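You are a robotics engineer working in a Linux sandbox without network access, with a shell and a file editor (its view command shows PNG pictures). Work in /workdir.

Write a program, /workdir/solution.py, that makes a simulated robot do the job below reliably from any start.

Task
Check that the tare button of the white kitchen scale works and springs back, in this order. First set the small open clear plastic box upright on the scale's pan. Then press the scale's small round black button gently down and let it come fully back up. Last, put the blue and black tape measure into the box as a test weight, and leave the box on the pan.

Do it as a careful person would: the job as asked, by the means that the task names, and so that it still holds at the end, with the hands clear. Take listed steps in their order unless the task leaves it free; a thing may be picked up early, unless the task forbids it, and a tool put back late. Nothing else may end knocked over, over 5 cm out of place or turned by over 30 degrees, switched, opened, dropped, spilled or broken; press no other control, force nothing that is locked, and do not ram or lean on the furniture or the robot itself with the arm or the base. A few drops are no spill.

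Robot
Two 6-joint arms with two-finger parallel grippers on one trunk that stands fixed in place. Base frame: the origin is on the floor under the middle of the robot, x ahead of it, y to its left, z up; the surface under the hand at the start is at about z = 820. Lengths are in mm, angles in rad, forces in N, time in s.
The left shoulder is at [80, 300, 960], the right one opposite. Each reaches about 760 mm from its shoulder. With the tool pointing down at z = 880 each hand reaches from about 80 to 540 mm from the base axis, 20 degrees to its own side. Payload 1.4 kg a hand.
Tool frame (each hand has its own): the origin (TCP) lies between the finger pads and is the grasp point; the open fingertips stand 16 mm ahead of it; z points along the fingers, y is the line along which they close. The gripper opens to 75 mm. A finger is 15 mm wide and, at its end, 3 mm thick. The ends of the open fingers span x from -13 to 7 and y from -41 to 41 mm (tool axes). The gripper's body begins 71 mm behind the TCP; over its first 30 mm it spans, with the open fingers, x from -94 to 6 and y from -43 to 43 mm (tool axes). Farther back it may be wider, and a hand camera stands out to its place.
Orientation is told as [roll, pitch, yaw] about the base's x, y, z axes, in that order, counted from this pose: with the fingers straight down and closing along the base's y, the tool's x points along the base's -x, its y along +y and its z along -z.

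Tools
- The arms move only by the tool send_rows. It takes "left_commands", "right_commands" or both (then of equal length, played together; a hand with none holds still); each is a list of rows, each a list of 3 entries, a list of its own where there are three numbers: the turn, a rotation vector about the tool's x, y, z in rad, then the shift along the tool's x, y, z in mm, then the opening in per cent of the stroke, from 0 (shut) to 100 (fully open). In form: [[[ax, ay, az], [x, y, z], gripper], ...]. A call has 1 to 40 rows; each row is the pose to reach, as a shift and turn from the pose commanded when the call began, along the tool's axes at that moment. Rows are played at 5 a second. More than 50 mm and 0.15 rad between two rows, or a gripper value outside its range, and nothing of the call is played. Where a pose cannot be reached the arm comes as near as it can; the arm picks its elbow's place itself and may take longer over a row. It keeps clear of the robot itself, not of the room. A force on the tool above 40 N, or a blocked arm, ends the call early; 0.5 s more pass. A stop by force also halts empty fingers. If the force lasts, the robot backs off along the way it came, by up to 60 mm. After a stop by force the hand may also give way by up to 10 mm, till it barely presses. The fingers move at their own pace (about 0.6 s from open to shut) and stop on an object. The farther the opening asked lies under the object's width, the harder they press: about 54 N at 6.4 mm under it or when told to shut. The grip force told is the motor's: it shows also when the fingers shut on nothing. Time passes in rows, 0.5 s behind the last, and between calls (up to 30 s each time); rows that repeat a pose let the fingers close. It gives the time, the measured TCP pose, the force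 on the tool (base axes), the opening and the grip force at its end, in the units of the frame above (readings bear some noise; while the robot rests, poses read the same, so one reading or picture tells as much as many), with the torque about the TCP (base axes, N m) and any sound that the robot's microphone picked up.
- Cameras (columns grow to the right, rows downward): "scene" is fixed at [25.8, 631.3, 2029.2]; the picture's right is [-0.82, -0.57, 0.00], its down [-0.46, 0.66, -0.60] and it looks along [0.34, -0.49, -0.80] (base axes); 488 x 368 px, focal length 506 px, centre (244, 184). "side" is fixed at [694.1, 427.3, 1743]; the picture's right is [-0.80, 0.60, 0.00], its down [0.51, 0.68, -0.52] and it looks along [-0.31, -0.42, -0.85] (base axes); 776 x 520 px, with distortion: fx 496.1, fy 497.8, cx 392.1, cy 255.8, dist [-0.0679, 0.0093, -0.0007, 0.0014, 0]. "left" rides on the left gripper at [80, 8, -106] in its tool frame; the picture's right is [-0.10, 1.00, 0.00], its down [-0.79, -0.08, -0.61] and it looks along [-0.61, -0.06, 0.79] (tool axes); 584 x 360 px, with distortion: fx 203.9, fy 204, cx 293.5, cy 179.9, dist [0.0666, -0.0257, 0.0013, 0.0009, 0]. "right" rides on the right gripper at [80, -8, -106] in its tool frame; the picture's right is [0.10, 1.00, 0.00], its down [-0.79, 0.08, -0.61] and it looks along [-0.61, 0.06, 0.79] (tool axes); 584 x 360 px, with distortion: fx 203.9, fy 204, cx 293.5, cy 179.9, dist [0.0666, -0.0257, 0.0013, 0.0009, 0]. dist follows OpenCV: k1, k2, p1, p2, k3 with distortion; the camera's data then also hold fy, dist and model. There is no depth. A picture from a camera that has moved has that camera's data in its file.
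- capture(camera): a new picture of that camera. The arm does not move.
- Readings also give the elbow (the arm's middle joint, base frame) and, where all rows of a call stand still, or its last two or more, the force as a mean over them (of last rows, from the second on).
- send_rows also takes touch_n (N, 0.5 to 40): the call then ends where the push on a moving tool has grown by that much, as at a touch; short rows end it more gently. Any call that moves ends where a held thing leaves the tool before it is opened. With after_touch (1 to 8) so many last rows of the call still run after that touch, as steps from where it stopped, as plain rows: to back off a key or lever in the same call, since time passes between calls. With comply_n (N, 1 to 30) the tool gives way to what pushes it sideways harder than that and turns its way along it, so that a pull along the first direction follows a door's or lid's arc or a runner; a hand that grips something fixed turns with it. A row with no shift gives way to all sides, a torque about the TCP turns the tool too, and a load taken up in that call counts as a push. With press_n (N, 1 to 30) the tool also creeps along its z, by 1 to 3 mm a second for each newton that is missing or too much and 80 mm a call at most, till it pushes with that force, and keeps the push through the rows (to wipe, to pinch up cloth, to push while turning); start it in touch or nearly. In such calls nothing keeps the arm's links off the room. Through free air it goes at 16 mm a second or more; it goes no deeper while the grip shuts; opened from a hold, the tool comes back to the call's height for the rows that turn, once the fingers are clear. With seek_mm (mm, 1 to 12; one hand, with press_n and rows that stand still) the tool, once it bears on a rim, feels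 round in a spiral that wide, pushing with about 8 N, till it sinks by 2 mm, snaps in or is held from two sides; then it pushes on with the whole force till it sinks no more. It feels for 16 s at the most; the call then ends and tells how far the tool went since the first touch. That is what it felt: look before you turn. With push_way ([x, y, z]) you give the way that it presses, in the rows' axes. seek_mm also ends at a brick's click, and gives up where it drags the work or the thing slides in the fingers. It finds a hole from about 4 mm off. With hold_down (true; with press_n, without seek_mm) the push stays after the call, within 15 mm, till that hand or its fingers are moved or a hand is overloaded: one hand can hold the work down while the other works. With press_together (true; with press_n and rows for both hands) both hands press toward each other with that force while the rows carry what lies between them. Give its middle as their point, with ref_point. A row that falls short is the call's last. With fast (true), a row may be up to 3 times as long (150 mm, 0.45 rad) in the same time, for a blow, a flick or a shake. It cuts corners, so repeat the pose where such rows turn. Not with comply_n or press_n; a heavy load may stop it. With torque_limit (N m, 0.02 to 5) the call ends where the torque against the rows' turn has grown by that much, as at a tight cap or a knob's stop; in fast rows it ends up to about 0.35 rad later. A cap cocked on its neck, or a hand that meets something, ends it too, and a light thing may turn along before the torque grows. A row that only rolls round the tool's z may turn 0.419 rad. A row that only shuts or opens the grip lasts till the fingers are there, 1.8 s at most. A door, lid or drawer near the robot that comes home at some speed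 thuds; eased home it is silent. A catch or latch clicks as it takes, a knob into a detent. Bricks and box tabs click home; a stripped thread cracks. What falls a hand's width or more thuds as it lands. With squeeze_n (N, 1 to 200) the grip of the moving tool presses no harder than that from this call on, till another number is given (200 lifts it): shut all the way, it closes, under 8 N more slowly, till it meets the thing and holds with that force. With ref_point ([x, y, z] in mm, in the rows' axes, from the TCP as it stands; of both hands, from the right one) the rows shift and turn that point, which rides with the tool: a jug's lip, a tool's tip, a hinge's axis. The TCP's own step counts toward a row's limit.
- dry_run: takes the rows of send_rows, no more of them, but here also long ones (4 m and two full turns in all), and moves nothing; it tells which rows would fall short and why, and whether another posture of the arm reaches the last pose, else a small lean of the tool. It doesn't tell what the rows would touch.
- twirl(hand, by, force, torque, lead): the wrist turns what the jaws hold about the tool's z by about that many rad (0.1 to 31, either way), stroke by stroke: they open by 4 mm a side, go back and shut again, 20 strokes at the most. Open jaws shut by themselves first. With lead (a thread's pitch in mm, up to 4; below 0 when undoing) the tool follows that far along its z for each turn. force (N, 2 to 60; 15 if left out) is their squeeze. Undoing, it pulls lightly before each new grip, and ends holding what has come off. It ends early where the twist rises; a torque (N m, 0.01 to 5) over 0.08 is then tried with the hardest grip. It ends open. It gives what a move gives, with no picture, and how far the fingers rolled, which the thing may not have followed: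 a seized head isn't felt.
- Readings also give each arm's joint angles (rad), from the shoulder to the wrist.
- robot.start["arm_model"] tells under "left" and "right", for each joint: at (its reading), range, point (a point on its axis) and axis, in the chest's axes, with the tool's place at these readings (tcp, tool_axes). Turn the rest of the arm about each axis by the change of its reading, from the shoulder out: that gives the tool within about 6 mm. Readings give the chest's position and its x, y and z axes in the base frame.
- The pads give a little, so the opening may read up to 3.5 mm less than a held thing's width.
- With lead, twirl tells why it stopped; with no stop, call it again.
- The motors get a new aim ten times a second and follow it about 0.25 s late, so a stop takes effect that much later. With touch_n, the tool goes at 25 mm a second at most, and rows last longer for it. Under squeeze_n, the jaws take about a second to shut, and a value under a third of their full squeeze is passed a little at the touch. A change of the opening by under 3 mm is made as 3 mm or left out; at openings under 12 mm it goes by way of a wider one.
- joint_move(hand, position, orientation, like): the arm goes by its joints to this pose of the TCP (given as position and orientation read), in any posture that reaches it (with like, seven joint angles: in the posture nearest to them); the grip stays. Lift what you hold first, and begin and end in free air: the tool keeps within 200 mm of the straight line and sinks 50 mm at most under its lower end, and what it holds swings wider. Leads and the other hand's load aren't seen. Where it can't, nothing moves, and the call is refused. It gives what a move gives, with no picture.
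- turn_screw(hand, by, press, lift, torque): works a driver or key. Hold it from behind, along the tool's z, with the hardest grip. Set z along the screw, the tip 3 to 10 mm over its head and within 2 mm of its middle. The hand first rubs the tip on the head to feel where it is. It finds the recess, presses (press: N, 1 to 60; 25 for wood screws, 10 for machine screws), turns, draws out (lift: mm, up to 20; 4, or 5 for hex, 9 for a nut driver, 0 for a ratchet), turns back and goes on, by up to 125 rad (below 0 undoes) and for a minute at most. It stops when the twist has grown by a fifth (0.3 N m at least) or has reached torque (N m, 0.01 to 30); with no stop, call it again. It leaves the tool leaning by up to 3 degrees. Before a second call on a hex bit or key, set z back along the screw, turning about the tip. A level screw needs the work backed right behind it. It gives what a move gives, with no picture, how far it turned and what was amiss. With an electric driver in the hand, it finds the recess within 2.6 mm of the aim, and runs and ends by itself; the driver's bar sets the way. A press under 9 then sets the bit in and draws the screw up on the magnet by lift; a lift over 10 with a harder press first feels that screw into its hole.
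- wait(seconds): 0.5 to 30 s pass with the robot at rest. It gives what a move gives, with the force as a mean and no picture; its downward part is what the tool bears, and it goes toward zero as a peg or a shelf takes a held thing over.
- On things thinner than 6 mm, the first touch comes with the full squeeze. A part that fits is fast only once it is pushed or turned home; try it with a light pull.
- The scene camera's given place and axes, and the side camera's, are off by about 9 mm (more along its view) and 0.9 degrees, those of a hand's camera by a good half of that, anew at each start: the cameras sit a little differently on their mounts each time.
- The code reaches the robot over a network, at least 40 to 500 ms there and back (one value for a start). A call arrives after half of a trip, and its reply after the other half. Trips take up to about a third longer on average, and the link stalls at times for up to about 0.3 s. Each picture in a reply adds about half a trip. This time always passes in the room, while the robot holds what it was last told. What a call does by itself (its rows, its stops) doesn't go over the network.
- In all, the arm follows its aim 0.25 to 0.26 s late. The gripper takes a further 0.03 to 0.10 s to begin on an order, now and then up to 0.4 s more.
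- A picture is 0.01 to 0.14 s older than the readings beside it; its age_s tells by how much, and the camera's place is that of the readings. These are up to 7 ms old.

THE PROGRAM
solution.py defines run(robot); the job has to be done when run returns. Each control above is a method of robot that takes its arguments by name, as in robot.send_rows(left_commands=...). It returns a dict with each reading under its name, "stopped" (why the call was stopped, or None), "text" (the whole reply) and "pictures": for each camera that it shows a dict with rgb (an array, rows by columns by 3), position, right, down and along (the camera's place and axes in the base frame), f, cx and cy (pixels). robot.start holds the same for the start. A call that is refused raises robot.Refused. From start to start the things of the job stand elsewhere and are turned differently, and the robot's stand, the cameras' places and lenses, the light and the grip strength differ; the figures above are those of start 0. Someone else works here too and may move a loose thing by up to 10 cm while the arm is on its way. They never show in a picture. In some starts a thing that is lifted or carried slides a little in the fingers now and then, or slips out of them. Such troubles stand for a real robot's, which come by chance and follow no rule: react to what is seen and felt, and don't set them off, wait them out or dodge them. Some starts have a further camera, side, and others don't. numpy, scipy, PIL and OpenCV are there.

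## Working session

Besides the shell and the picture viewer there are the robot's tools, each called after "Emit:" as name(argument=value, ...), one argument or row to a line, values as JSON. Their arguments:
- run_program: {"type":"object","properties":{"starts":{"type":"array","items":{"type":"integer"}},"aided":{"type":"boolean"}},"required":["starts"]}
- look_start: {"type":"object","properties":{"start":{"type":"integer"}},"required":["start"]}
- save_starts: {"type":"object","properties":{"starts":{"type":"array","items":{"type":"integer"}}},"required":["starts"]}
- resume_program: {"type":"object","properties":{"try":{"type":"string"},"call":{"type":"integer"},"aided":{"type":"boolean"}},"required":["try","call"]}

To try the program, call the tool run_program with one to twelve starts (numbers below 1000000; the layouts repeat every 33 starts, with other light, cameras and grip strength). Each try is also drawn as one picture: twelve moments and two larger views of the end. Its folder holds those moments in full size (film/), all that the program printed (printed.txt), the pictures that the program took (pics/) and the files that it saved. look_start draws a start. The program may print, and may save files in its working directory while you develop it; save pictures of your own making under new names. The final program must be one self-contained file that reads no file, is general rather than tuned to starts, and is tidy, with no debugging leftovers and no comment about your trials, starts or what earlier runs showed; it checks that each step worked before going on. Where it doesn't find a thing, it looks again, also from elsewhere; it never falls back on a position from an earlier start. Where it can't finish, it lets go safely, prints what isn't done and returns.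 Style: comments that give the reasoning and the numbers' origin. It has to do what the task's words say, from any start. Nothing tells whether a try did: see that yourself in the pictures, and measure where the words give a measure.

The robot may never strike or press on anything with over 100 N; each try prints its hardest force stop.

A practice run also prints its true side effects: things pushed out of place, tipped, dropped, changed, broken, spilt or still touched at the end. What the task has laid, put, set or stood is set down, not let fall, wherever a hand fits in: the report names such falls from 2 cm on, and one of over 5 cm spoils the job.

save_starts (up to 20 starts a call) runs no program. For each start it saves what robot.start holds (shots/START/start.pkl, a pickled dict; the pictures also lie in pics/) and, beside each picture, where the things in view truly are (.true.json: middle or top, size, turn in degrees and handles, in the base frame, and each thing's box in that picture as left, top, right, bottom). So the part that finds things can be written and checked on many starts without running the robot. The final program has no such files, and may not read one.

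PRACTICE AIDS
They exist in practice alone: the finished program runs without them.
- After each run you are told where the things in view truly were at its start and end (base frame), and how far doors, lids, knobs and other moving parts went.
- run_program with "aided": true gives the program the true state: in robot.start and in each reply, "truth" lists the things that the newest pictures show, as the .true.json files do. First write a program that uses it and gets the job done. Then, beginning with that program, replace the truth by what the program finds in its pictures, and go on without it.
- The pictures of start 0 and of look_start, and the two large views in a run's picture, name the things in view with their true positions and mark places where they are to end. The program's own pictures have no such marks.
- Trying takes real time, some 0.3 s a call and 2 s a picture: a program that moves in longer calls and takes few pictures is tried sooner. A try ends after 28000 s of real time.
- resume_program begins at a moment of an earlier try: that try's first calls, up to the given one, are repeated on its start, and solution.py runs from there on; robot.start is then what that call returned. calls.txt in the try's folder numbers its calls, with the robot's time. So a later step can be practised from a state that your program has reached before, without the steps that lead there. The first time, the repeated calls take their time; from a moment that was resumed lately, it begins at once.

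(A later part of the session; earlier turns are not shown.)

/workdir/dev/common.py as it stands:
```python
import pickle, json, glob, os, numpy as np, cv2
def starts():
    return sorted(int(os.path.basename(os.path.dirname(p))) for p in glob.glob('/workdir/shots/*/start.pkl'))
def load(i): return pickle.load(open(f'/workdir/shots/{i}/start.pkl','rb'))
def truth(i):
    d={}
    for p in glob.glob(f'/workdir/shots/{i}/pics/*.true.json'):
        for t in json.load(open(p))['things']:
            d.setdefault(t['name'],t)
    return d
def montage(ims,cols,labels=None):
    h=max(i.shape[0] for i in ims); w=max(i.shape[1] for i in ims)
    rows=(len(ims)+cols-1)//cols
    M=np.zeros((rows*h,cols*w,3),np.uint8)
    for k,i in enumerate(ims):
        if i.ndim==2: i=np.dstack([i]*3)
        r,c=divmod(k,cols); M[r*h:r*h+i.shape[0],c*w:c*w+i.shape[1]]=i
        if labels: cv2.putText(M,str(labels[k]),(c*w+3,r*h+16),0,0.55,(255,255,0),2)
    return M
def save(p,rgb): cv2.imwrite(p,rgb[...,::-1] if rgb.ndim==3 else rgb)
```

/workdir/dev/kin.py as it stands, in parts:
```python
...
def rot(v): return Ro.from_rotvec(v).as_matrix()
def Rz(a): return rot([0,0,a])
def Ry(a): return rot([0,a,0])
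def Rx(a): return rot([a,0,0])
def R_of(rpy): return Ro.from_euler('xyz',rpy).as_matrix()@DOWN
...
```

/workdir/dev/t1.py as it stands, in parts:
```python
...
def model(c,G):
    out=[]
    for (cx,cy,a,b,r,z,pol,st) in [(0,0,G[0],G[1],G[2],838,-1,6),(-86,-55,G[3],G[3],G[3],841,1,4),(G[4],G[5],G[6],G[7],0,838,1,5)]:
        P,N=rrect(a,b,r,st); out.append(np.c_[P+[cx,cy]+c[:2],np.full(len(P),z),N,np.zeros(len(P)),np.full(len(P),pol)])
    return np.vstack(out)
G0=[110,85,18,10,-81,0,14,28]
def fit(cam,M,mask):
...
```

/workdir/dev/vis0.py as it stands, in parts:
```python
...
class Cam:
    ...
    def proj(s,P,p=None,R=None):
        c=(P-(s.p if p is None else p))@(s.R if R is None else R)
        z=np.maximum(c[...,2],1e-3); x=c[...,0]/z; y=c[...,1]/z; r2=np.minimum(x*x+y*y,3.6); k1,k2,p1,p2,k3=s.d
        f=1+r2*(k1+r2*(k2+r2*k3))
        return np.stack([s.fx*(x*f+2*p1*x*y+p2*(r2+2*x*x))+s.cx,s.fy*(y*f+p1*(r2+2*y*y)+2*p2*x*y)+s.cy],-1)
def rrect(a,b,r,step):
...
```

```bash
cd /workdir/dev; cat >> kin.py <<'E'
def fkq(h,q):
    sg=1 if h=='right' else -1
    a2=q[1];a3=a2+q[2];a4=a3+q[3]
    u=20+264*np.sin(a2)+245*np.sin(a3)-60*np.cos(a3)+74*np.sin(a4); v=264*np.cos(a2)+245*np.cos(a3)+60*np.sin(a3)+74*np.cos(a4)
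    Z=Rz(sg*q[0]); R=Z@Ry(a4)@Rx(sg*(q[4]-np.pi/2))@Rz(sg*q[5])
    return np.array([60,-300*sg,960.])+Z@[u,0,v]+R@[44,0,166.3],R
E
cat > t2.py <<'E'
from t1 import *
res=pickle.load(open('res.pkl','rb'))
# geometry
views=[]
for st in res:
    c=np.array(truth(st)['kitchen scale']['centre'])
    for nm,rd,pic,p,R,ok,e,n in res[st]:
        cam=Cam(pic)
        if nm!='scene' and ok.sum()>120 and np.linalg.norm(p-cam.p)<22: views.append((st,c,cam,p,R,ok,e,n))
tops=[]
for st,c,cam,p,R,ok,e,n in views:
    X,Y=np.meshgrid(np.arange(-125,125,.25),np.arange(100,-100,-.25)); u=cam.proj(np.dstack([X+c[0],Y+c[1],X*0+838]),p,R).astype(np.float32)
    if abs(cam.R[2,2])>.62: tops.append(cv2.remap(cam.rgb,u[...,0],u[...,1],cv2.INTER_CUBIC))
print(len(views),len(tops)); top=np.median(tops[:30],0).astype(np.uint8)
M=model(np.zeros(3),G0)
for P in M: cv2.circle(top,(int((P[0]+125)*4),int((100-P[1])*4)),1,(255,0,0),-1)
save('z.png',top)
M0=model(np.zeros(3),G0); n0=len(rrect(110,85,18,6)[0]); n1=len(rrect(10,10,10,4)[0])
rr=np.full((len(views),len(M0)),np.nan)
for i,(st,c,cam,p,R,ok,e,n) in enumerate(views):
    P=M0[:,:3]+[c[0],c[1],0]; u=cam.proj(P,p,R); s=((cam.proj(P+M0[:,3:6],p,R)-u)*n).sum(1)
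    rr[i,ok]=(((e-u)*n).sum(1)/s)[ok]
m=np.nanmedian(rr,0); print(m[:n0]); print(m[n0:n0+n1]); print(m[n0+n1:])
E
python3 t2.py
```

```text
62 12
[-0.1 -0.5 -0.9 -1.  -0.8 -0.  -0.  -0.  -0.  -0.  -0.  -0.  -0.  -0.  -0.  -0.   0.   0.   0.   0.   0.  -0.   0.   0.   0.   0.   0.   0.   0.1  0.   0.1  0.   0.4  0.1  0.1  0.  -0.5 -1.1 -1.4
 -1.3 -0.9 -0.1  0.   0.   0.   0.   0.   0.   0.   0.   0.  -0.   0.  -0.   0.  -0.   0.   0.  -0.   0.  -0.   0.  -0.3 -0.6 -1.  -1.2 -1.  -0.6  0.   0.   0.   0.   0.   0.1  0.   0.  -0.   0.
  0.  -0.   0.   0.   0.  -0.   0.  -0.   0.  -0.  -0.   0.   0.  -0.  -0.  -0.   0.  -0.  -0.  -0.  -0.4 -0.9 -1.4 -1.1 -0.7 -0.5  0.6  0.6  0.   0.1  0.1  0.1  0.1  0.   0.1  0.2  0.1  0.   0.
  0.1 -0.  -0.   0.   0.1  0.3  0.1  0.1  0.1]
[-0.4 -0.2 -0.4 -0.5 -0.9 -1.  -1.2 -1.6 -1.6 -1.6 -1.6 -1.4 -1.2 -0.9 -0.9 -0.4]
[-2.1  1.2  1.3  1.3  1.3  1.3  1.4  1.2  1.1  1.1  1.3  1.4 -0.  -0.3  1.1  1.3  1.2  0.4  0.3  0.3  0.5  0.7 -2.8  nan  nan  nan  nan  nan  nan  nan  nan  nan  nan -3.1]/workdir/dev/t2.py:23: RuntimeWarning: All-NaN slice encountered
  m=np.nanmedian(rr,0); print(m[:n0]); print(m[n0:n0+n1]); print(m[n0+n1:])
```

View /workdir/dev/z.png

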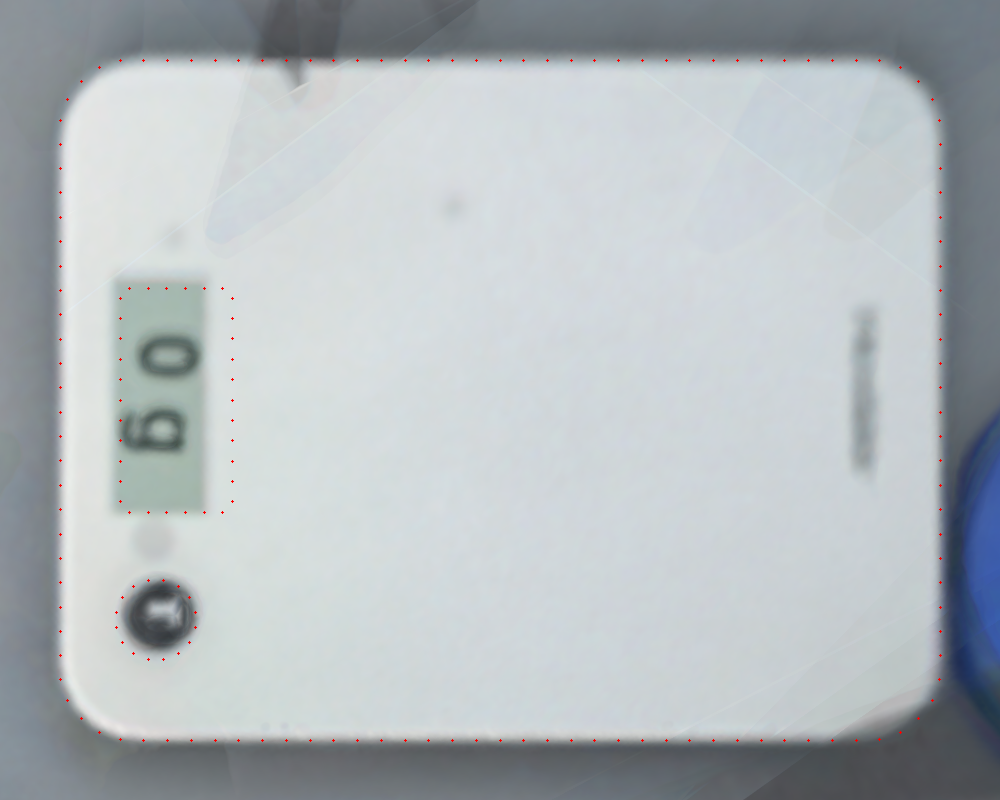

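```bash
cd /workdir/dev; cat > t3.py <<'E'
from t1 import *
import t1
from scipy.sparse import lil_matrix
np.set_printoptions(precision=2,suppress=True,linewidth=200)
res=pickle.load(open('res.pkl','rb'))
A=[rrect(110,85,21,6),rrect(9,9,9,4),rrect(12,29,0,5)]
def model2(c,G,p):
    # G: corner r, z top edge, z low edge, button r, button z, disp x, disp y, a, b, btn x, btn y
    P,N=A[0]; P=P-N*0; corner=(abs(N[:,0]*N[:,1])>1e-6)
    P=P+corner[:,None]*(G[0]-21)*(N-np.sign(N)); P=P+c[:2]
    facing=((p[:2]-P)*N).sum(1)>0
    o=[np.c_[P,np.where(facing,G[2],G[1]),N,0*P[:,0],-1+0*P[:,0]]]
    P,N=A[1]; P=N*G[3]+[G[9],G[10]]+c[:2]; facing=((p[:2]-P)*N).sum(1)>0
    o.append(np.c_[P,np.where(facing,838,G[4]),N,0*P[:,0],1+0*P[:,0]])
    P,N=A[2]; P=P*[G[7]/12,G[8]/29]+[G[5],G[6]]+c[:2]
    o.append(np.c_[P,838+0*P[:,0],N,0*P[:,0],1+0*P[:,0]])
    return np.vstack(o)
G=np.array([21,838,835,9,841,-86,0,12,29,-86,-55.])
views=[]
for st in res:
    c=np.array(truth(st)['kitchen scale']['centre'])
    for nm,rd,pic,p,R,ok,e,n in res[st]:
        cam=Cam(pic)
        if nm=='scene' or ok.sum()<85: continue
        mask=np.zeros(cam.g.shape,np.float32); mask[2:-2,2:-2]=1
        dark=cv2.dilate(((cam.g<90)*1).astype(np.uint8),np.ones((7,7))); dark[:145]=0; mask[dark>0]=0
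        p,R,ok,e,n,rr=fit(cam,model2(c,G,cam.p),mask)
        if np.linalg.norm(p-cam.p)<24 and ok.sum()>85 and np.median(abs(rr))>.05: views.append(dict(st=st,c=c,cam=cam,p=p,R=R,ok=ok,e=e,n=n,h=nm,rd=rd))
def resid(v,G,x):
    M=model2(v['c'],G,v['p'])[v['ok']]
    return ((v['cam'].proj(M[:,:3],v['p']+x[:3],rot(x[3:])@v['R'])-v['e'][v['ok']])*v['n'][v['ok']]).sum(1)
for it in range(6):
    H=np.eye(len(G))*1e-3;b=np.zeros(len(G)); loc=[]
    for v in views:
        r=resid(v,G,np.zeros(6)); w=1/np.sqrt(1+(r/.4)**2)
        Jx=np.array([resid(v,G,d*1e-4)-r for d in np.eye(6)]).T/1e-4*w[:,None]; Jg=np.array([resid(v,G+d*1e-3,np.zeros(6))-r for d in np.eye(len(G))]).T/1e-3*w[:,None]
        Pi=np.linalg.pinv(Jx); Q=Jg-Jx@(Pi@Jg); H+=Q.T@Q; b+=Q.T@(r*w); loc.append((Pi,Jg,r*w)); v['cov']=np.linalg.inv(Jx.T@Jx)*.25**2
    dG=-np.linalg.solve(H,b); G+=dG
    for v,(Pi,Jg,r) in zip(views,loc):
        x=-Pi@(r+Jg@dG); v['p']=v['p']+x[:3]; v['R']=rot(x[3:])@v['R']
print(len(views),G,np.median(np.abs(np.concatenate([l[2] for l in loc]))))
for v in views: v['cam'].rgb=None; v['cam'].g=None
pickle.dump(views,open('views.pkl','wb'))
E
python3 t3.py
cat > t4.py <<'E'
from t1 import *
np.set_printoptions(precision=2,suppress=True,linewidth=200)
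views=pickle.load(open('views.pkl','rb'))
for st in (0,1,2,5):
  for h in ('left','right'):
    V=[v for v in views if v['st']==st and v['h']==h]
    for v in V:
        tp=np.array(v['rd'][h+'_position']); tR=R_of(v['rd'][h+'_orientation']); v['q']=np.delete(v['rd'][h+'_joint angles'],2)
        v['m']=(tR.T@(v['cam'].p-tp),tR.T@v['cam'].R)
    m=(np.mean([v['m'][0] for v in V],0),Ro.from_matrix([v['m'][1] for v in V]).mean().as_matrix())
    def dev(x,v):
        p,R=fkq(h,v['q']+x[:6]); cp=p+R@(m[0]+m[1]@x[6:9]); cR=R@m[1]@rot(x[9:12])
        return np.r_[v['p']-cp,Ro.from_matrix(v['R']@cR.T).as_rotvec()]
    def f(x):
        o=[]
        for v in V:
            C=v['cov']+np.diag([1.5]*3+[.006]*3)**2; o.append(np.linalg.solve(np.linalg.cholesky(C),dev(x,v)))
        return np.r_[np.concatenate(o),x[:6]/.04,x[6:9]/[4,4,8],x[9:12]/.007]
    x=least_squares(f,np.zeros(12),loss='soft_l1',x_scale=[.01]*6+[1]*3+[.01]*3).x
    D=np.array([dev(x,v) for v in V])
    print(st,h,len(V),'dq',np.degrees(x[:6]),'mount',x[6:9],np.degrees(x[9:]),'\n     resid sd',D[:,:3].std(0),np.degrees(D[:,3:].std(0)),'meas sd',np.median([np.sqrt(np.diag(v['cov']))*[1,1,1,57,57,57] for v in V],0))
E
python3 t4.py
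```

```text
112 [ 20.98 836.82 833.5    8.7  839.69 -86.03   0.03  11.94  29.9  -86.11 -55.07] 0.13763938562297895
0 left 14 dq [ 0.88 -0.06  0.05 -0.33  2.   -0.6 ] mount [2.33 2.44 3.82] [-0.12  0.48  0.25] 
     resid sd [0.59 1.06 0.76] [0.33 0.11 0.16] meas sd [0.38 0.49 0.41 0.11 0.08 0.05]
0 right 15 dq [ 1.03  1.02 -1.31  1.09  3.04 -2.92] mount [-6.71  0.78  7.75] [0.01 0.19 0.17] 
     resid sd [1.1 0.8 1.8] [0.36 0.15 0.23] meas sd [0.35 0.39 0.57 0.09 0.07 0.05]
1 left 16 dq [ 1.89 -2.27  1.96 -2.44  2.85  0.51] mount [ 1.43  1.13 -2.98] [0.11 0.15 0.05] 
     resid sd [0.91 2.13 1.28] [0.34 0.22 0.18] meas sd [0.35 0.43 0.44 0.1  0.08 0.05]
1 right 16 dq [-0.52  0.64 -0.24  1.39  0.88  4.72] mount [-1.36  1.27  0.5 ] [ 0.28 -0.09  0.05] 
     resid sd [0.78 1.33 0.88] [0.14 0.23 0.2 ] meas sd [0.33 0.37 0.47 0.09 0.07 0.04]
2 left 11 dq [ 1.04 -0.74  0.99 -1.23  2.03  1.1 ] mount [-0.27 -0.01 12.88] [-0.44  0.34  0.19] 
     resid sd [0.96 0.92 1.19] [0.2  0.13 0.14] meas sd [0.36 0.42 0.55 0.1  0.08 0.07]
2 right 14 dq [-0.02 -0.3   0.37  0.11  0.11  0.14] mount [-5.04  0.27  1.71] [-0.11  0.25  0.33] 
     resid sd [0.61 0.58 1.31] [0.13 0.16 0.23] meas sd [0.35 0.49 0.54 0.11 0.07 0.05]
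5 left 13 dq [ 0.36  0.12  0.11 -0.13  1.54  0.72] mount [ 5.47 -2.25  3.82] [-0.34  0.23  0.04] 
     resid sd [0.62 0.74 0.83] [0.15 0.14 0.13] meas sd [0.28 0.38 0.42 0.09 0.08 0.04]
5 right 13 dq [-0.53  1.77 -2.    2.77  0.5   1.3 ] mount [1.89 0.41 1.78] [ 0.06 -0.08 -0.07] 
     resid sd [0.89 1.58 1.22] [0.15 0.19 0.2 ] meas sd [0.36 0.41 0.54 0.09 0.07 0.05]
```

```bash
mkdir -p /workdir/dev/parts; cd /workdir/dev
cat > parts/10_base.py <<'E'
import itertools

import cv2
import numpy as np
from scipy.optimize import least_squares
from scipy.spatial.transform import Rotation

HANDS = ("left", "right")
TABLE = 820.0                      # height of the work top, from the task
STROKE = 75.0                      # opening of a gripper at 100 per cent
UP = np.array([0.0, 0.0, 1.0])
DOWN = np.diag([-1.0, 1.0, -1.0])  # tool axes at roll = pitch = yaw = 0
deg = np.radians


class GiveUp(Exception):
    """The job cannot be finished; the text says why."""


# ---------------------------------------------------------------- poses
# A pose is a 4 x 4 matrix in mm. Most helpers take whole arrays of them, so
# that thousands of candidates can be judged at once.

def turn(axis, angle):
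    """Turn about axis 0, 1 or 2."""
    angle = np.asarray(angle, float)
    i, j = (axis + 1) % 3, (axis + 2) % 3
    T = np.tile(np.eye(4), angle.shape + (1, 1))
    T[..., i, i] = T[..., j, j] = np.cos(angle)
    T[..., j, i] = np.sin(angle)
    T[..., i, j] = -np.sin(angle)
    return T


def shift(x, y, z):
    p = np.stack(np.broadcast_arrays(x, y, z), -1)
    T = np.tile(np.eye(4), p.shape[:-1] + (1, 1))
    T[..., :3, 3] = p
    return T


def pose(R, p):
    T = np.eye(4)
    T[:3, :3], T[:3, 3] = R, p
    return T


def nudge(x):
    """Pose of six numbers: a shift, then a rotation vector."""
    return pose(Rotation.from_rotvec(x[3:]).as_matrix(), x[:3])


def six(T):
    """Inverse of nudge."""
    return np.concatenate([T[..., :3, 3], Rotation.from_matrix(T[..., :3, :3]).as_rotvec()], -1)


def inv(T):
    return np.linalg.inv(T)


def apply(T, points):
    return points @ np.swapaxes(T[..., :3, :3], -1, -2) + T[..., None, :3, 3]


def placed(x, y, z, yaw):
    return shift(x, y, z) @ turn(2, yaw)


def yaw_of(T):
    return np.arctan2(T[..., 1, 0], T[..., 0, 0])


def lean_of(T):
    """Angle between a pose's z axis and the vertical."""
    return np.arccos(np.clip(T[..., 2, 2], -1, 1))


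def apart(A, B):
    return np.linalg.norm(A[..., :3, 3] - B[..., :3, 3], axis=-1)


def wrap(angle, period=2 * np.pi):
    return (angle + period / 2) % period - period / 2


def pointing(tilt, side=0.0):
    """Tool turned from straight down: tips ahead (+x) by tilt, then sideways."""
    return turn(0, side) @ turn(1, -np.asarray(tilt)) @ pose(DOWN, 0)


def grid(*axes):
    """Every combination of the given values, as one flat array for each axis."""
    return [a.ravel() for a in np.meshgrid(*axes, indexing="ij")]


def between(A, B, share):
    """Poses on the straight way from A to B."""
    step = six(inv(A) @ B)
    return np.array([A @ nudge(step * s) for s in share])


# ---------------------------------------------------------------- arms
# Link lengths and joint ranges are those of robot.start["arm_model"], brought
# to the upright zero posture. The left arm mirrors the right one.

SIDE = {"left": -1, "right": 1}
UPPER_ARM, FOREARM, FOREARM_BEND = 264.0, np.hypot(245, 60), np.arctan2(60, 245)
WRIST_LINK = 74.0
WRIST_TO_TCP = np.array([44.0, 0.0, 166.3])
JOINT_LOW = np.array([-2.58, -1.53, 0.04, -1.53, 0.04, -2.05])
JOINT_HIGH = np.array([3.01, 2.05, 3.05, 1.53, 3.10, 2.05])


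def shoulder(hand):
    """Where the arm's upright first axis passes the shoulder's height."""
    return np.array([60.0, -300.0 * SIDE[hand], 960.0])


def chain(hand, q):
    """Frames of shoulder, elbow, forearm's end, wrist and tool at joint angles q."""
    s = SIDE[hand]
    top = shift(*shoulder(hand)) @ turn(2, s * q[..., 0]) @ shift(20.0, 0, 0)
    elbow = top @ turn(1, q[..., 1]) @ shift(0, 0, UPPER_ARM)
    fore = elbow @ turn(1, q[..., 2]) @ shift(-60.0, 0, 245.0)
    wrist = fore @ turn(1, q[..., 3]) @ shift(0, 0, WRIST_LINK)
    tool = wrist @ turn(0, s * (q[..., 4] - np.pi / 2)) @ turn(2, s * q[..., 5]) @ shift(*WRIST_TO_TCP)
    return top, elbow, fore, wrist, tool


def forward(hand, q):
    return chain(hand, q)[-1]


def inverse(hand, T):
    """Joint angles (elbow up) for tool poses. Beyond reach the elbow comes out straight."""
    s = SIDE[hand]
    wrist = T[..., :3, 3] - T[..., :3, :3] @ WRIST_TO_TCP - shoulder(hand)
    swing = np.arctan2(wrist[..., 1], wrist[..., 0])
    M = turn(2, -swing) @ T
    pitch = np.arctan2(M[..., 0, 2], M[..., 2, 2]) % (2 * np.pi)
    out = np.hypot(wrist[..., 0], wrist[..., 1]) - 20 - WRIST_LINK * np.sin(pitch)
    up = wrist[..., 2] - WRIST_LINK * np.cos(pitch)
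    bend = np.arccos(np.clip((out ** 2 + up ** 2 - UPPER_ARM ** 2 - FOREARM ** 2)
                             / (2 * UPPER_ARM * FOREARM), -1, 1))
    q2 = np.arctan2(out, up) - np.arctan2(FOREARM * np.sin(bend), UPPER_ARM + FOREARM * np.cos(bend))
    q3 = bend + FOREARM_BEND
    return np.stack([s * swing, q2, q3, pitch - q2 - q3,
                     np.pi / 2 - s * np.arcsin(np.clip(M[..., 1, 2], -1, 1)),
                     s * np.arctan2(M[..., 1, 0], M[..., 1, 1])], -1)


def joint_room(q):
    """Least angle left to a joint's end or to a stretched elbow; below 0 is out of reach."""
    room = np.minimum(q - JOINT_LOW, JOINT_HIGH - q).min(-1)
    return np.minimum(room, q[..., 2] - FOREARM_BEND - 0.2)


def read_pose(reply, hand):
    R = Rotation.from_euler("xyz", reply[hand + "_orientation"]).as_matrix() @ DOWN
    return pose(R, reply[hand + "_position"])


E
cat > t5.py <<'E'
# fingertips and finger outline in the hand pictures, nominal mount
from common import *; from vis0 import *
np.set_printoptions(precision=2,suppress=True,linewidth=200)
for h in ('left','right'):
    ms=[];ims=[]
    for i in starts():
        s=load(i); c=Cam(s['pictures'][h]); R=R_of(s[h+'_orientation']); ms.append((R.T@(c.p-s[h+'_position']),R.T@c.R)); ims.append(c.g/np.median(c.g[100:200]))
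    print(h,np.mean([m[0] for m in ms],0),np.std([m[0] for m in ms],0),Ro.from_matrix([m[1] for m in ms]).mean().as_matrix().T.round(4).tolist())
out=[]
for st in (2,5):
    L=pickle.load(open(f'../runs/004_start{st}/log.pkl','rb'))
    for h in ('right',):
        for w in (75,0):
            I=[r['pictures'][h]['rgb'] for nm,rd,r in L[1:] if nm==h and abs(rd[h+'_gripper_width']-w)<2]
            m=np.percentile(I,75,axis=0).astype(np.uint8); m=(255*(m/255.)**.6).astype(np.uint8)
            out.append(cv2.resize(m[130:,100:480],None,fx=2.4,fy=2.4,interpolation=cv2.INTER_CUBIC))
save('z.png',montage(out,2))
E
python3 t5.py
```

```text
left [  79.45    7.84 -106.76] [0.71 0.76 0.17] [[-0.0975, 0.9952, 0.0002], [-0.787, -0.077, -0.6122], [-0.6092, -0.0598, 0.7907]]
right [  79.52   -7.92 -106.73] [0.72 0.8  0.14] [[0.0975, 0.9952, -0.0001], [-0.787, 0.077, -0.6121], [-0.6092, 0.0598, 0.7908]]
```

View /workdir/dev/z.png

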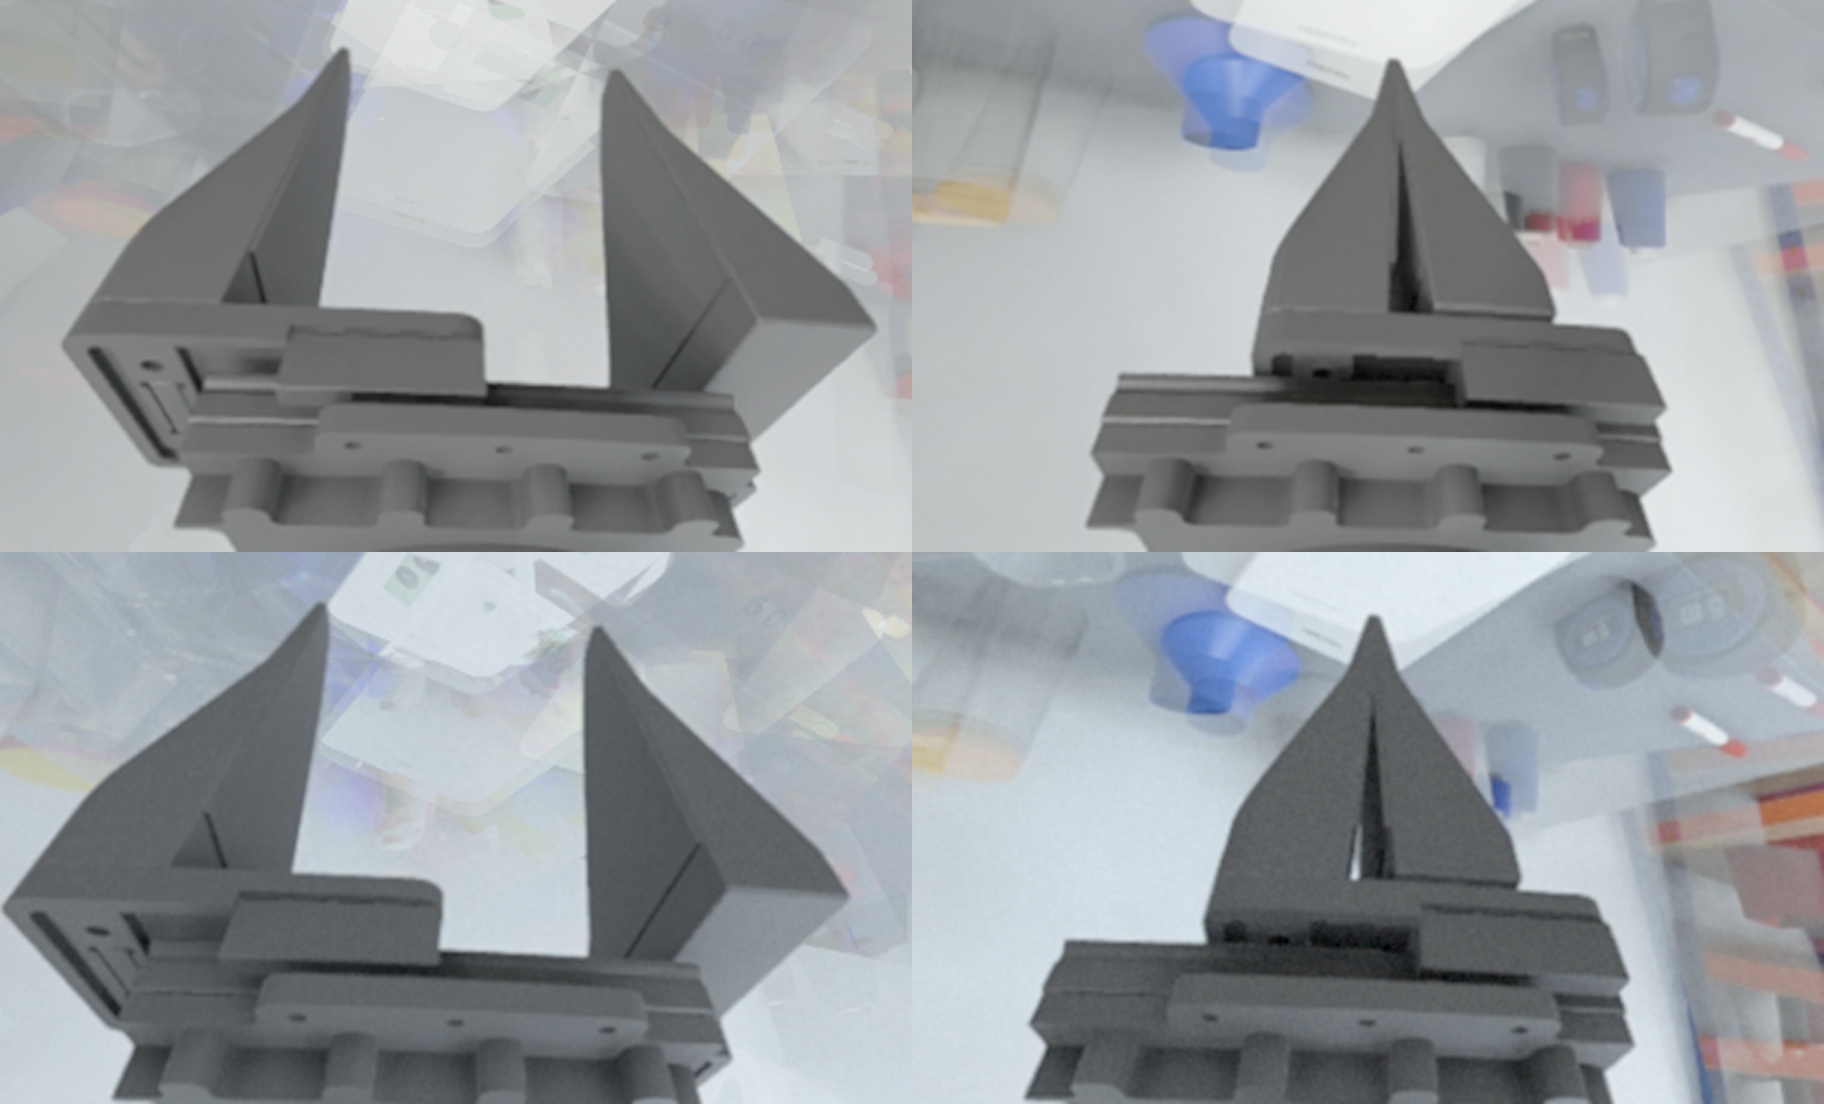

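```bash
cd /workdir/dev; cat > parts/20_shapes.py <<'E'
# ---------------------------------------------------------------- shapes
# Each thing has its own frame, with the origin under its middle on the surface
# that it stands on and x along its long side.

def outline(a, b, radius, step):
    """Points and outward normals round a rounded rectangle of half sides a and b."""
    points, normals = [], []
    for k, corner in enumerate([(1, 1), (-1, 1), (-1, -1), (1, -1)]):
        count = int(radius * np.pi / 2 / step + 0.5)
        for share in (np.arange(count) + 0.5) / max(count, 1):
            n = np.array([np.cos((k + share) * np.pi / 2), np.sin((k + share) * np.pi / 2)])
            points.append(np.multiply(corner, [a - radius, b - radius]) + radius * n)
            normals.append(n)
        n = np.array([(0, 1), (-1, 0), (0, -1), (1, 0)][k], float)
        half = (a, b)[k % 2] - radius
        count = int(2 * half / step + 0.5)
        for share in (np.arange(count) + 0.5) / max(count, 1):
            points.append(n * [a, b] + np.array([-n[1], n[0]]) * half * (2 * share - 1))
            normals.append(n)
    return np.array(points), np.array(normals)


def ring(a, b, radius, z, step, middle=(0, 0)):
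    """A level outline as rows of point and outward normal."""
    points, normals = outline(a, b, radius, step)
    return np.c_[points + middle, np.full(len(points), z), normals, np.zeros(len(points))]


def block(xs, ys, zs):
    return np.array(list(itertools.product(xs, ys, zs)), float)


# A finger is a wedge: its edge on the camera's side is straight, the other
# slants by 42 degrees. Rows: tool z, from x, to x, thickness. The end is as
# the task gives it; the rest is measured from the hand cameras' pictures.
FINGER = [(16, -6, 7, 3), (8, -13, 7, 5), (0, -20, 7, 8), (-10, -29, 7, 12), (-20, -38, 7, 15),
          (-31, -48, 7, 19), (-42, -58, 7, 22), (-60, -90, 8, 23), (-71, -90, 8, 23)]
BODY = block((-94, -60, -25, 8), (-45, 0, 45), (-60, -101))
WRIST = block((-76, -12), (-32, 32), (-101, -150, -200))
STALK = np.vstack([block((15, 45), (-10, 10), (-105, -120)), block((70, 102), (-22, 22), (-98, -130))])


def finger(sign, opening):
    return np.array([(x, sign * (opening / 2 + y), z) for z, x0, x1, thick in FINGER
                     for x in (x0, (x0 + x1) / 2, x1) for y in (0, thick)], float)


def hand_points(opening):
    return np.vstack([finger(1, opening), finger(-1, opening), BODY, WRIST, STALK])


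def arm_parts(hand, q, opening):
    """The arm as convex clouds in the base frame; the first three are what its own camera sees."""
    frames = chain(hand, q)
    parts = [apply(frames[-1], p) for p in (finger(1, opening), finger(-1, opening), BODY, WRIST, STALK)]
    # The links are some 80 mm thick; the wrist's motor stands out 110 mm ahead.
    link = block((-45, 45), (-45, 45), (-45, 45))
    parts += [np.vstack([apply(a, link), apply(b, link)]) for a, b in zip(frames[:3], frames[1:4])]
    return parts + [apply(frames[3], block((-110, 0), (-35, 35), (-45, 35)))]


# ---------------------------------------------------------------- pictures

class View:
    """A picture with its camera's pose T (x right, y down, z along the view)."""

    def __init__(self, name, picture):
        self.name = name
        self.rgb = np.asarray(picture["rgb"])
        self.grey = cv2.cvtColor(self.rgb, cv2.COLOR_RGB2GRAY).astype(np.float32)
        axes = np.array([picture["right"], picture["down"], picture["along"]], float).T
        self.given = self.T = pose(Rotation.from_matrix(axes).as_matrix(), picture["position"])
        self.focal = (picture["f"], picture.get("fy") or picture["f"])
        self.centre = (picture["cx"], picture["cy"])
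        self.dist = np.zeros(5) if picture.get("dist") is None else np.array(picture["dist"], float)
        self.free = np.ones_like(self.grey)
        self.joints = self.opening = None
        self.cache = {}

    def pixels(self, local):
        """Pixels of points given in the camera's frame; those behind it land far outside."""
        z = np.maximum(local[..., 2], 1e-3)
        x, y = local[..., 0] / z, local[..., 1] / z
        k1, k2, p1, p2, k3 = self.dist
        r2 = np.minimum(x * x + y * y, 3.5)  # beyond the picture's corner the polynomial folds back
        radial = 1 + r2 * (k1 + r2 * (k2 + r2 * k3))
        u = x * radial + 2 * p1 * x * y + p2 * (r2 + 2 * np.minimum(x * x, r2))
        v = y * radial + 2 * p2 * x * y + p1 * (r2 + 2 * np.minimum(y * y, r2))
        return np.clip(np.stack([u, v], -1) * self.focal + self.centre, -5000, 5000)

    def project(self, points):
        return self.pixels(apply(inv(self.T), points))

    def cover(self, parts, margin):
        """Mask of the convex clouds' outlines, grown by margin pixels."""
        mask = np.zeros(self.grey.shape, np.uint8)
        for part in parts:
            local = apply(inv(self.T), part)
            local = local[local[:, 2] > 15]
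            if len(local) > 2:
                cv2.fillConvexPoly(mask, cv2.convexHull(self.pixels(local).round().astype(np.int32)), 1)
        return cv2.dilate(mask, cv2.getStructuringElement(cv2.MORPH_ELLIPSE, (2 * margin + 1,) * 2))

    def hide(self, parts, margin):
        """Marks what the clouds cover, and the picture's border, as telling nothing."""
        self.free = 1 - self.cover(parts, margin).astype(np.float32)
        self.free[:2] = self.free[-2:] = self.free[:, :2] = self.free[:, -2:] = 0
        self.cache.clear()

    def slope(self, blur):
        """Gradient of the grey picture per pixel, and 0 where the robot is in the way."""
        if blur not in self.cache:
            soft = cv2.GaussianBlur(self.grey, (0, 0), blur)
            self.cache[blur] = np.dstack([cv2.Sobel(soft, -1, *d) / 8 * self.free for d in ((1, 0), (0, 1))])
        return self.cache[blur]

    def edges(self, to_camera, model):
        """Pixels and outward unit normals in the picture of a ring model's rows."""
        points, out = model[:, :3], model[:, 3:6]
        at = self.pixels(apply(to_camera, points))
        along = self.pixels(apply(to_camera, points + np.cross(UP, out))) - at
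        normal = along[..., ::-1] * [1, -1] / (np.linalg.norm(along, axis=-1, keepdims=True) + 1e-9)
        outward = self.pixels(apply(to_camera, points + out)) - at
        return at, normal * np.sign((outward * normal).sum(-1, keepdims=True))


def sample(image, at):
    """Interpolated values at pixels of any shape; 0 outside the picture."""
    flat = at.reshape(-1, 2).astype(np.float32)
    rows = np.zeros((-(-len(flat) // 512) * 512, 2), np.float32)  # OpenCV wants a map with short sides
    rows[:len(flat)] = flat
    values = cv2.remap(image, rows.reshape(-1, 512, 2), None, cv2.INTER_LINEAR, borderValue=0)
    return values.reshape((-1,) + image.shape[2:])[:len(flat)].reshape(at.shape[:-1] + image.shape[2:])


def sweep(views, model, respond, area, step, yaws, base=TABLE):
    """The best standing poses of a ring model within area (x0, x1, y0, y1).

    respond(view, pixels, normals) tells how well an edge of the model's kind is
    seen there. It is worked out once for each height and direction on a level
    grid, so that every pose costs only a sum of shifted copies.
    """
    pad = int(np.linalg.norm(model[:, :2], axis=1).max() / step) + 2
    xs = np.arange(area[0] - pad * step, area[1] + pad * step, step)
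    ys = np.arange(area[2] - pad * step, area[3] + pad * step, step)
    X, Y = np.meshgrid(xs, ys, indexing="ij")
    ways = 24
    layers = {z: np.zeros((ways,) + X.shape, np.float32) for z in set(model[:, 2])}
    for view, (z, layer) in itertools.product(views, layers.items()):
        points = np.dstack([X, Y, np.full_like(X, base + z)])
        at = view.project(points)
        du, dv = (view.project(points + d) - at for d in np.eye(3)[:2])
        for k in range(ways):
            along = dv * np.cos(2 * np.pi * k / ways) - du * np.sin(2 * np.pi * k / ways)
            normal = along[..., ::-1] * [-1, 1] / (np.linalg.norm(along, axis=-1, keepdims=True) + 1e-9)
            layer[k] += cv2.dilate(respond(view, at, normal).astype(np.float32), np.ones((2, 2)))
    nx, ny = len(xs) - 2 * pad, len(ys) - 2 * pad
    score = np.zeros((len(yaws), nx, ny), np.float32)
    for total, yaw in zip(score, yaws):
        cells = np.ceil(apply(turn(2, yaw), model[:, :3])[:, :2] / step).astype(int) + pad
        way = np.round((np.arctan2(model[:, 4], model[:, 3]) + yaw) * ways / 2 / np.pi).astype(int) % ways
        for (i, j), k, z in zip(cells, way, model[:, 2]):
            total += layers[z][k, i:i + nx, j:j + ny]
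    best, found = score.max(0), []
    for _ in range(5):
        i, j = np.unravel_index(best.argmax(), best.shape)
        found.append(placed(xs[i + pad], ys[j + pad], base, yaws[score[:, i, j].argmax()]))
        best[max(i - 4, 0):i + 5, max(j - 4, 0):j + 5] = -np.inf
    return found


def climb(score, T, spread, rounds=9, tries=120):
    """Improves a pose by ever closer samples; spread is that of its six numbers."""
    rng = np.random.default_rng(0)
    spread = np.array(spread, float)
    for _ in range(rounds):
        steps = rng.normal(size=(tries, 6)) * spread
        steps[0] = 0
        moves = shift(*steps[:, :3].T)
        moves[:, :3, :3] = Rotation.from_rotvec(steps[:, 3:]).as_matrix()
        values = score(T @ moves)
        T, best = T @ moves[values.argmax()], values.max()
        spread *= 0.7
    return T, best


E
cat > parts/30_scale.py <<'E'
# ---------------------------------------------------------------- the scale
# Measured from level views of the scale: a white top of 220 x 170 with a
# bevelled edge, the display and the 18 mm button at its near (-x) end, and the
# pan, 140 x 146, behind them.

SCALE_HALF = (110.0, 85.0, 21.0)
PAN = np.array([18.0, 0.0, 18.0])
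BUTTON = np.array([-86.0, -55.0, 21.0])  # middle of its top
SCALE_RIM = ring(*SCALE_HALF, 16.8, 6)
BUTTON_RIM = ring(8.7, 8.7, 8.7, 19.7, 4, BUTTON[:2])
DISPLAY_RIM = ring(12, 30, 0, 18, 5, (-86, 0))
WORK_AREA = (330, 830, -600, 600)  # what the hands can get at on the top


def scale_edges(eye):
    """Edges of the scale seen from eye; their normals point to the brighter side."""
    top, button = SCALE_RIM.copy(), BUTTON_RIM.copy()
    # On the sides that face the camera, the outline is the foot of the white
    # side band, and the foot of the button.
    for rim, foot in ((top, 13.5), (button, 18.0)):
        rim[((eye - rim[:, :3]) * rim[:, 3:]).sum(1) > 0, 2] = foot
    top[:, 3:] *= -1
    return np.vstack([top, button, DISPLAY_RIM])


def brighter(view, at, normal, blur=1.5):
    """How clearly the picture gets brighter along the normal, up to 1."""
    slope = sample(view.slope(blur), at)
    across = (slope * normal).sum(-1)
    along = np.abs((slope * normal[..., ::-1] * [1, -1]).sum(-1))
    return np.clip((across - along) / 4, -0.3, 1)


def fit_to_scale(view, camera, window=8):
    """Fits the camera's pose in the scale's frame to the scale's edges, from a guess.

    Gives the pose, its covariance and the share of all edge points that agree,
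    or None if the scale is not there.
    """
    soft, guess = cv2.GaussianBlur(view.grey, (0, 0), 0.7), camera
    for reach in [w for w in (12, 8, 5, 3, 2, 2) if w <= window]:
        model = scale_edges(camera[:3, 3])
        at, normal = view.edges(inv(camera), model)
        offsets = np.arange(-reach - 0.5, reach + 0.6, 0.25)
        line = at[:, None] + offsets[:, None] * normal[:, None]
        profile = sample(soft, line)
        rise = (profile[:, 4:] - profile[:, :-4]) * (sample(view.free, line[:, 2:-2]) > 0.99)
        peak = rise.argmax(1)
        ok = (rise.max(1) > 3) & (peak > 0) & (peak < rise.shape[1] - 1) & (sample(view.free, at) > 0.99)
        if ok.sum() < 40:
            return None
        seen, normal, points = (at + offsets[2:-2][peak, None] * normal)[ok], normal[ok], model[ok, :3]

        def misfit(x):
            now = camera @ nudge(x)
            return np.r_[((view.pixels(apply(inv(now), points)) - seen) * normal).sum(1),
                         six(inv(guess) @ now) / [40, 40, 40, 0.1, 0.1, 0.1]]

        result = least_squares(misfit, np.zeros(6), loss="cauchy", f_scale=max(0.4, reach / 4),
                               x_scale=[1, 1, 1, 0.003, 0.003, 0.003], max_nfev=12)
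        camera = camera @ nudge(result.x)
    agree = np.zeros(len(model), bool)
    agree[ok] = np.abs(result.fun[:-6]) < 0.8
    visible = sample(view.free, at) > 0.99
    marks = np.arange(len(model)) >= len(SCALE_RIM)
    # Any white oblong has the outline; button and display tell that it is the scale, and which way round.
    if agree.sum() < 0.7 * visible.sum() or agree[marks].sum() < max(10, 0.4 * visible[marks].sum()):
        return None
    return camera, np.linalg.inv(result.jac.T @ result.jac) * 0.3 ** 2, agree.mean()


def best_fit(fits):
    return max((f for f in fits if f), key=lambda f: f[2], default=None)


def search_scale(view, area=WORK_AREA):
    """The fit of a camera to the scale, wherever that stands."""
    model = scale_edges(np.array([0, 0, 1000]))[::2]
    model[:, 2] = 17
    guesses = sweep([view], model, brighter, area, 4, deg(np.arange(0, 360, 5)))
    return best_fit(fit_to_scale(view, inv(S) @ view.T, 5) for S in guesses[:3])


def match_scale(view, scale, doubt):
    """The fit of a camera to the scale, when the camera's direction may be off by doubt."""
    camera = inv(scale) @ view.T
    steps = np.linspace(-doubt, doubt, 2 * int(doubt / deg(0.6)) + 1)
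    a, b, c = grid(steps, steps, np.array([-0.5, 0, 0.5]) * doubt)
    cameras = camera @ turn(0, a) @ turn(1, b) @ turn(2, c)
    score = brighter(view, *view.edges(inv(cameras), scale_edges(camera[:3, 3])[::2]), blur=2.5).sum(1)
    fits = []
    for _ in range(3):
        k = score.argmax()
        fits.append(fit_to_scale(view, cameras[k], 12))
        score[np.hypot(a - a[k], b - b[k]) < deg(1.5)] = -np.inf
    return best_fit(fits)


# ---------------------------------------------------------------- calibration
# The hands truly lie some degrees from where they are read. One offset for each
# joint and a shift of the hand's camera on its mount explain that to about a
# millimetre, so these are fitted to pictures of the scale, whose shape is known.

JOINT_DOUBT = deg([1.2, 1.5, 1.5, 2.0, 2.5, 3.0])
HAND_CAMERA_DOUBT = np.array([5, 5, 9, *deg([0.4] * 3)])    # the task's figures
FIXED_CAMERA_DOUBT = np.array([9, 9, 15, *deg([0.8] * 3)])
PLAY = np.array([1.2, 1.2, 1.2, *deg([0.25] * 3)])          # backlash: differs from pose to pose
TIPS = block([5.0], (-38.7, 38.7), [15.0])                   # where the open fingers' outlines peak


class Calibration:
    def __init__(self, nominal):
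        """nominal: each camera's given pose, in its tool's frame if it rides on a hand."""
        self.nominal = nominal
        self.error = {name: np.zeros(12 if name in HANDS else 6) for name in nominal}
        self.scale = None
        self.fits = []
        self.tips = {}

    def offsets(self, hand):
        return self.error[hand][6:]

    def mount(self, name):
        return self.nominal[name] @ nudge(self.error[name][:6])

    def camera(self, view):
        if view.name not in HANDS:
            return self.mount(view.name)
        return forward(view.name, view.joints + self.offsets(view.name)) @ self.mount(view.name)

    def count(self, name):
        return sum(view.name == name for view, _, _ in self.fits)

    def add(self, view, fit):
        camera, covariance, _ = fit
        if view.name in HANDS:
            covariance = covariance + np.diag(PLAY ** 2)
        self.fits.append((view, inv(camera), np.linalg.inv(np.linalg.cholesky(covariance))))
        if self.scale is None:
            self.scale = view.T @ inv(camera)
        self.solve()

    def add_tips(self, views):
        """Finds the open fingertips: in pictures of one hand they alone stay dark throughout."""
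        view = views[0]
        steady = np.percentile([v.grey / np.median(v.grey) for v in views], 70, axis=0).astype(np.float32)
        found = []
        for u, v in view.pixels(apply(inv(self.mount(view.name)), TIPS)):
            at = np.dstack(np.meshgrid(u + np.arange(-18, 18, 0.2), v + np.arange(-18, 18, 0.2)))
            patch = sample(steady, at)
            # Halfway from the finger's grey to that of the background round it.
            level = (np.percentile(patch[-40:], 10) + np.percentile(patch[:40], 40)) / 2
            _, labels = cv2.connectedComponents((patch < level).astype(np.uint8))
            dark = labels == np.bincount(labels[-1], minlength=2)[1:].argmax() + 1
            rows = np.flatnonzero(dark.any(1))
            if not len(rows) or rows[0] == 0:
                return
            found.append(at[rows[0]:rows[0] + 5][dark[rows[0]:rows[0] + 5]].mean(0))
        self.tips[view.name] = (view, np.array(found))
        self.solve()

    def solve(self):
        names = list(self.error)
        doubt = np.concatenate([np.r_[HAND_CAMERA_DOUBT, JOINT_DOUBT] if n in HANDS else FIXED_CAMERA_DOUBT
                                for n in names])
        cuts = np.cumsum([len(self.error[n]) for n in names])[:-1]

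        def misfit(x):
            self.scale = placed(x[0], x[1], TABLE, x[2] / 100)
            self.error = dict(zip(names, np.split(x[3:] * doubt, cuts)))
            rows = [weight @ six(back @ inv(self.scale) @ self.camera(view)) for view, back, weight in self.fits]
            rows += [(view.pixels(apply(inv(self.mount(hand)), TIPS)) - found).ravel() / 0.6
                     for hand, (view, found) in self.tips.items()]
            return np.concatenate(rows + [x[3:]])

        start = np.r_[self.scale[:2, 3], 100 * yaw_of(self.scale), np.concatenate(list(self.error.values())) / doubt]
        misfit(least_squares(misfit, start, loss="soft_l1", f_scale=2.5, max_nfev=25).x)


E
cat > build.sh <<'E'
#!/bin/sh
cd /workdir/dev
cat parts/*.py > sol.py
if [ "$1" != "none" ]; then cp sol.py ../solution.py; for f in "$@"; do cat $f >> ../solution.py; done; fi
E
chmod +x build.sh; ./build.sh none
cat > t6.py <<'E'
from common import *; from sol import *
import time
np.set_printoptions(precision=1,suppress=True,linewidth=200)
def mk(name,pic,rd,cal):
    v=View(name,pic)
    q={h:inverse(h,read_pose(rd,h)) for h in HANDS}
    if name in HANDS: v.joints=q[name]; v.opening=rd[name+'_gripper_width']
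    v.T=cal.camera(v); parts=[]
    for h in HANDS:
        P=arm_parts(h,q[h]+cal.offsets(h),rd[h+'_gripper_width']); parts+=P[:3] if h==name else P
    v.hide(parts,6); return v
def newcal(s):
    return Calibration({n:(inv(read_pose(s,n)) if n in HANDS else np.eye(4))@View(n,p).given for n,p in s['pictures'].items()})
if __name__=='__main__':
  bad=[];errs=[];t0=time.time()
  for i in starts():
    s=load(i); cal=newcal(s); c=np.array(truth(i)['kitchen scale pan']['top'])-[18,0,18]
    for n in ('scene','side'):
        v=mk(n,s['pictures'][n],s,cal); f=search_scale(v)
        if f is None: im=v.rgb.copy(); im[v.free<.5]//=2; bad.append((f'{i}{n}',cv2.resize(im,(488,368)))); continue
        S=v.T@inv(f[0]); cal2=newcal(s); cal2.add(v,f); e=cal2.scale[:2,3]-c[:2]; errs.append(np.r_[e,np.degrees(yaw_of(cal2.scale)),f[2]])
  errs=np.array(errs); print(len(errs),errs.std(0),abs(errs).max(0),errs[:,3].min(),time.time()-t0,[b[0] for b in bad])
  if bad: save('z.png',montage([b[1] for b in bad][:12],4,[b[0] for b in bad]))
E
python3 t6.py
```

```text
64 [ 7.8 11.1  0.5  0.1] [20.3 27.1  1.2  1. ] 0.5178571428571429 26.17454695701599 ['2side', '4side', '6side', '9scene', '9side', '14side', '15side', '31scene', '31side', '33scene', '33side', '36scene']
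```

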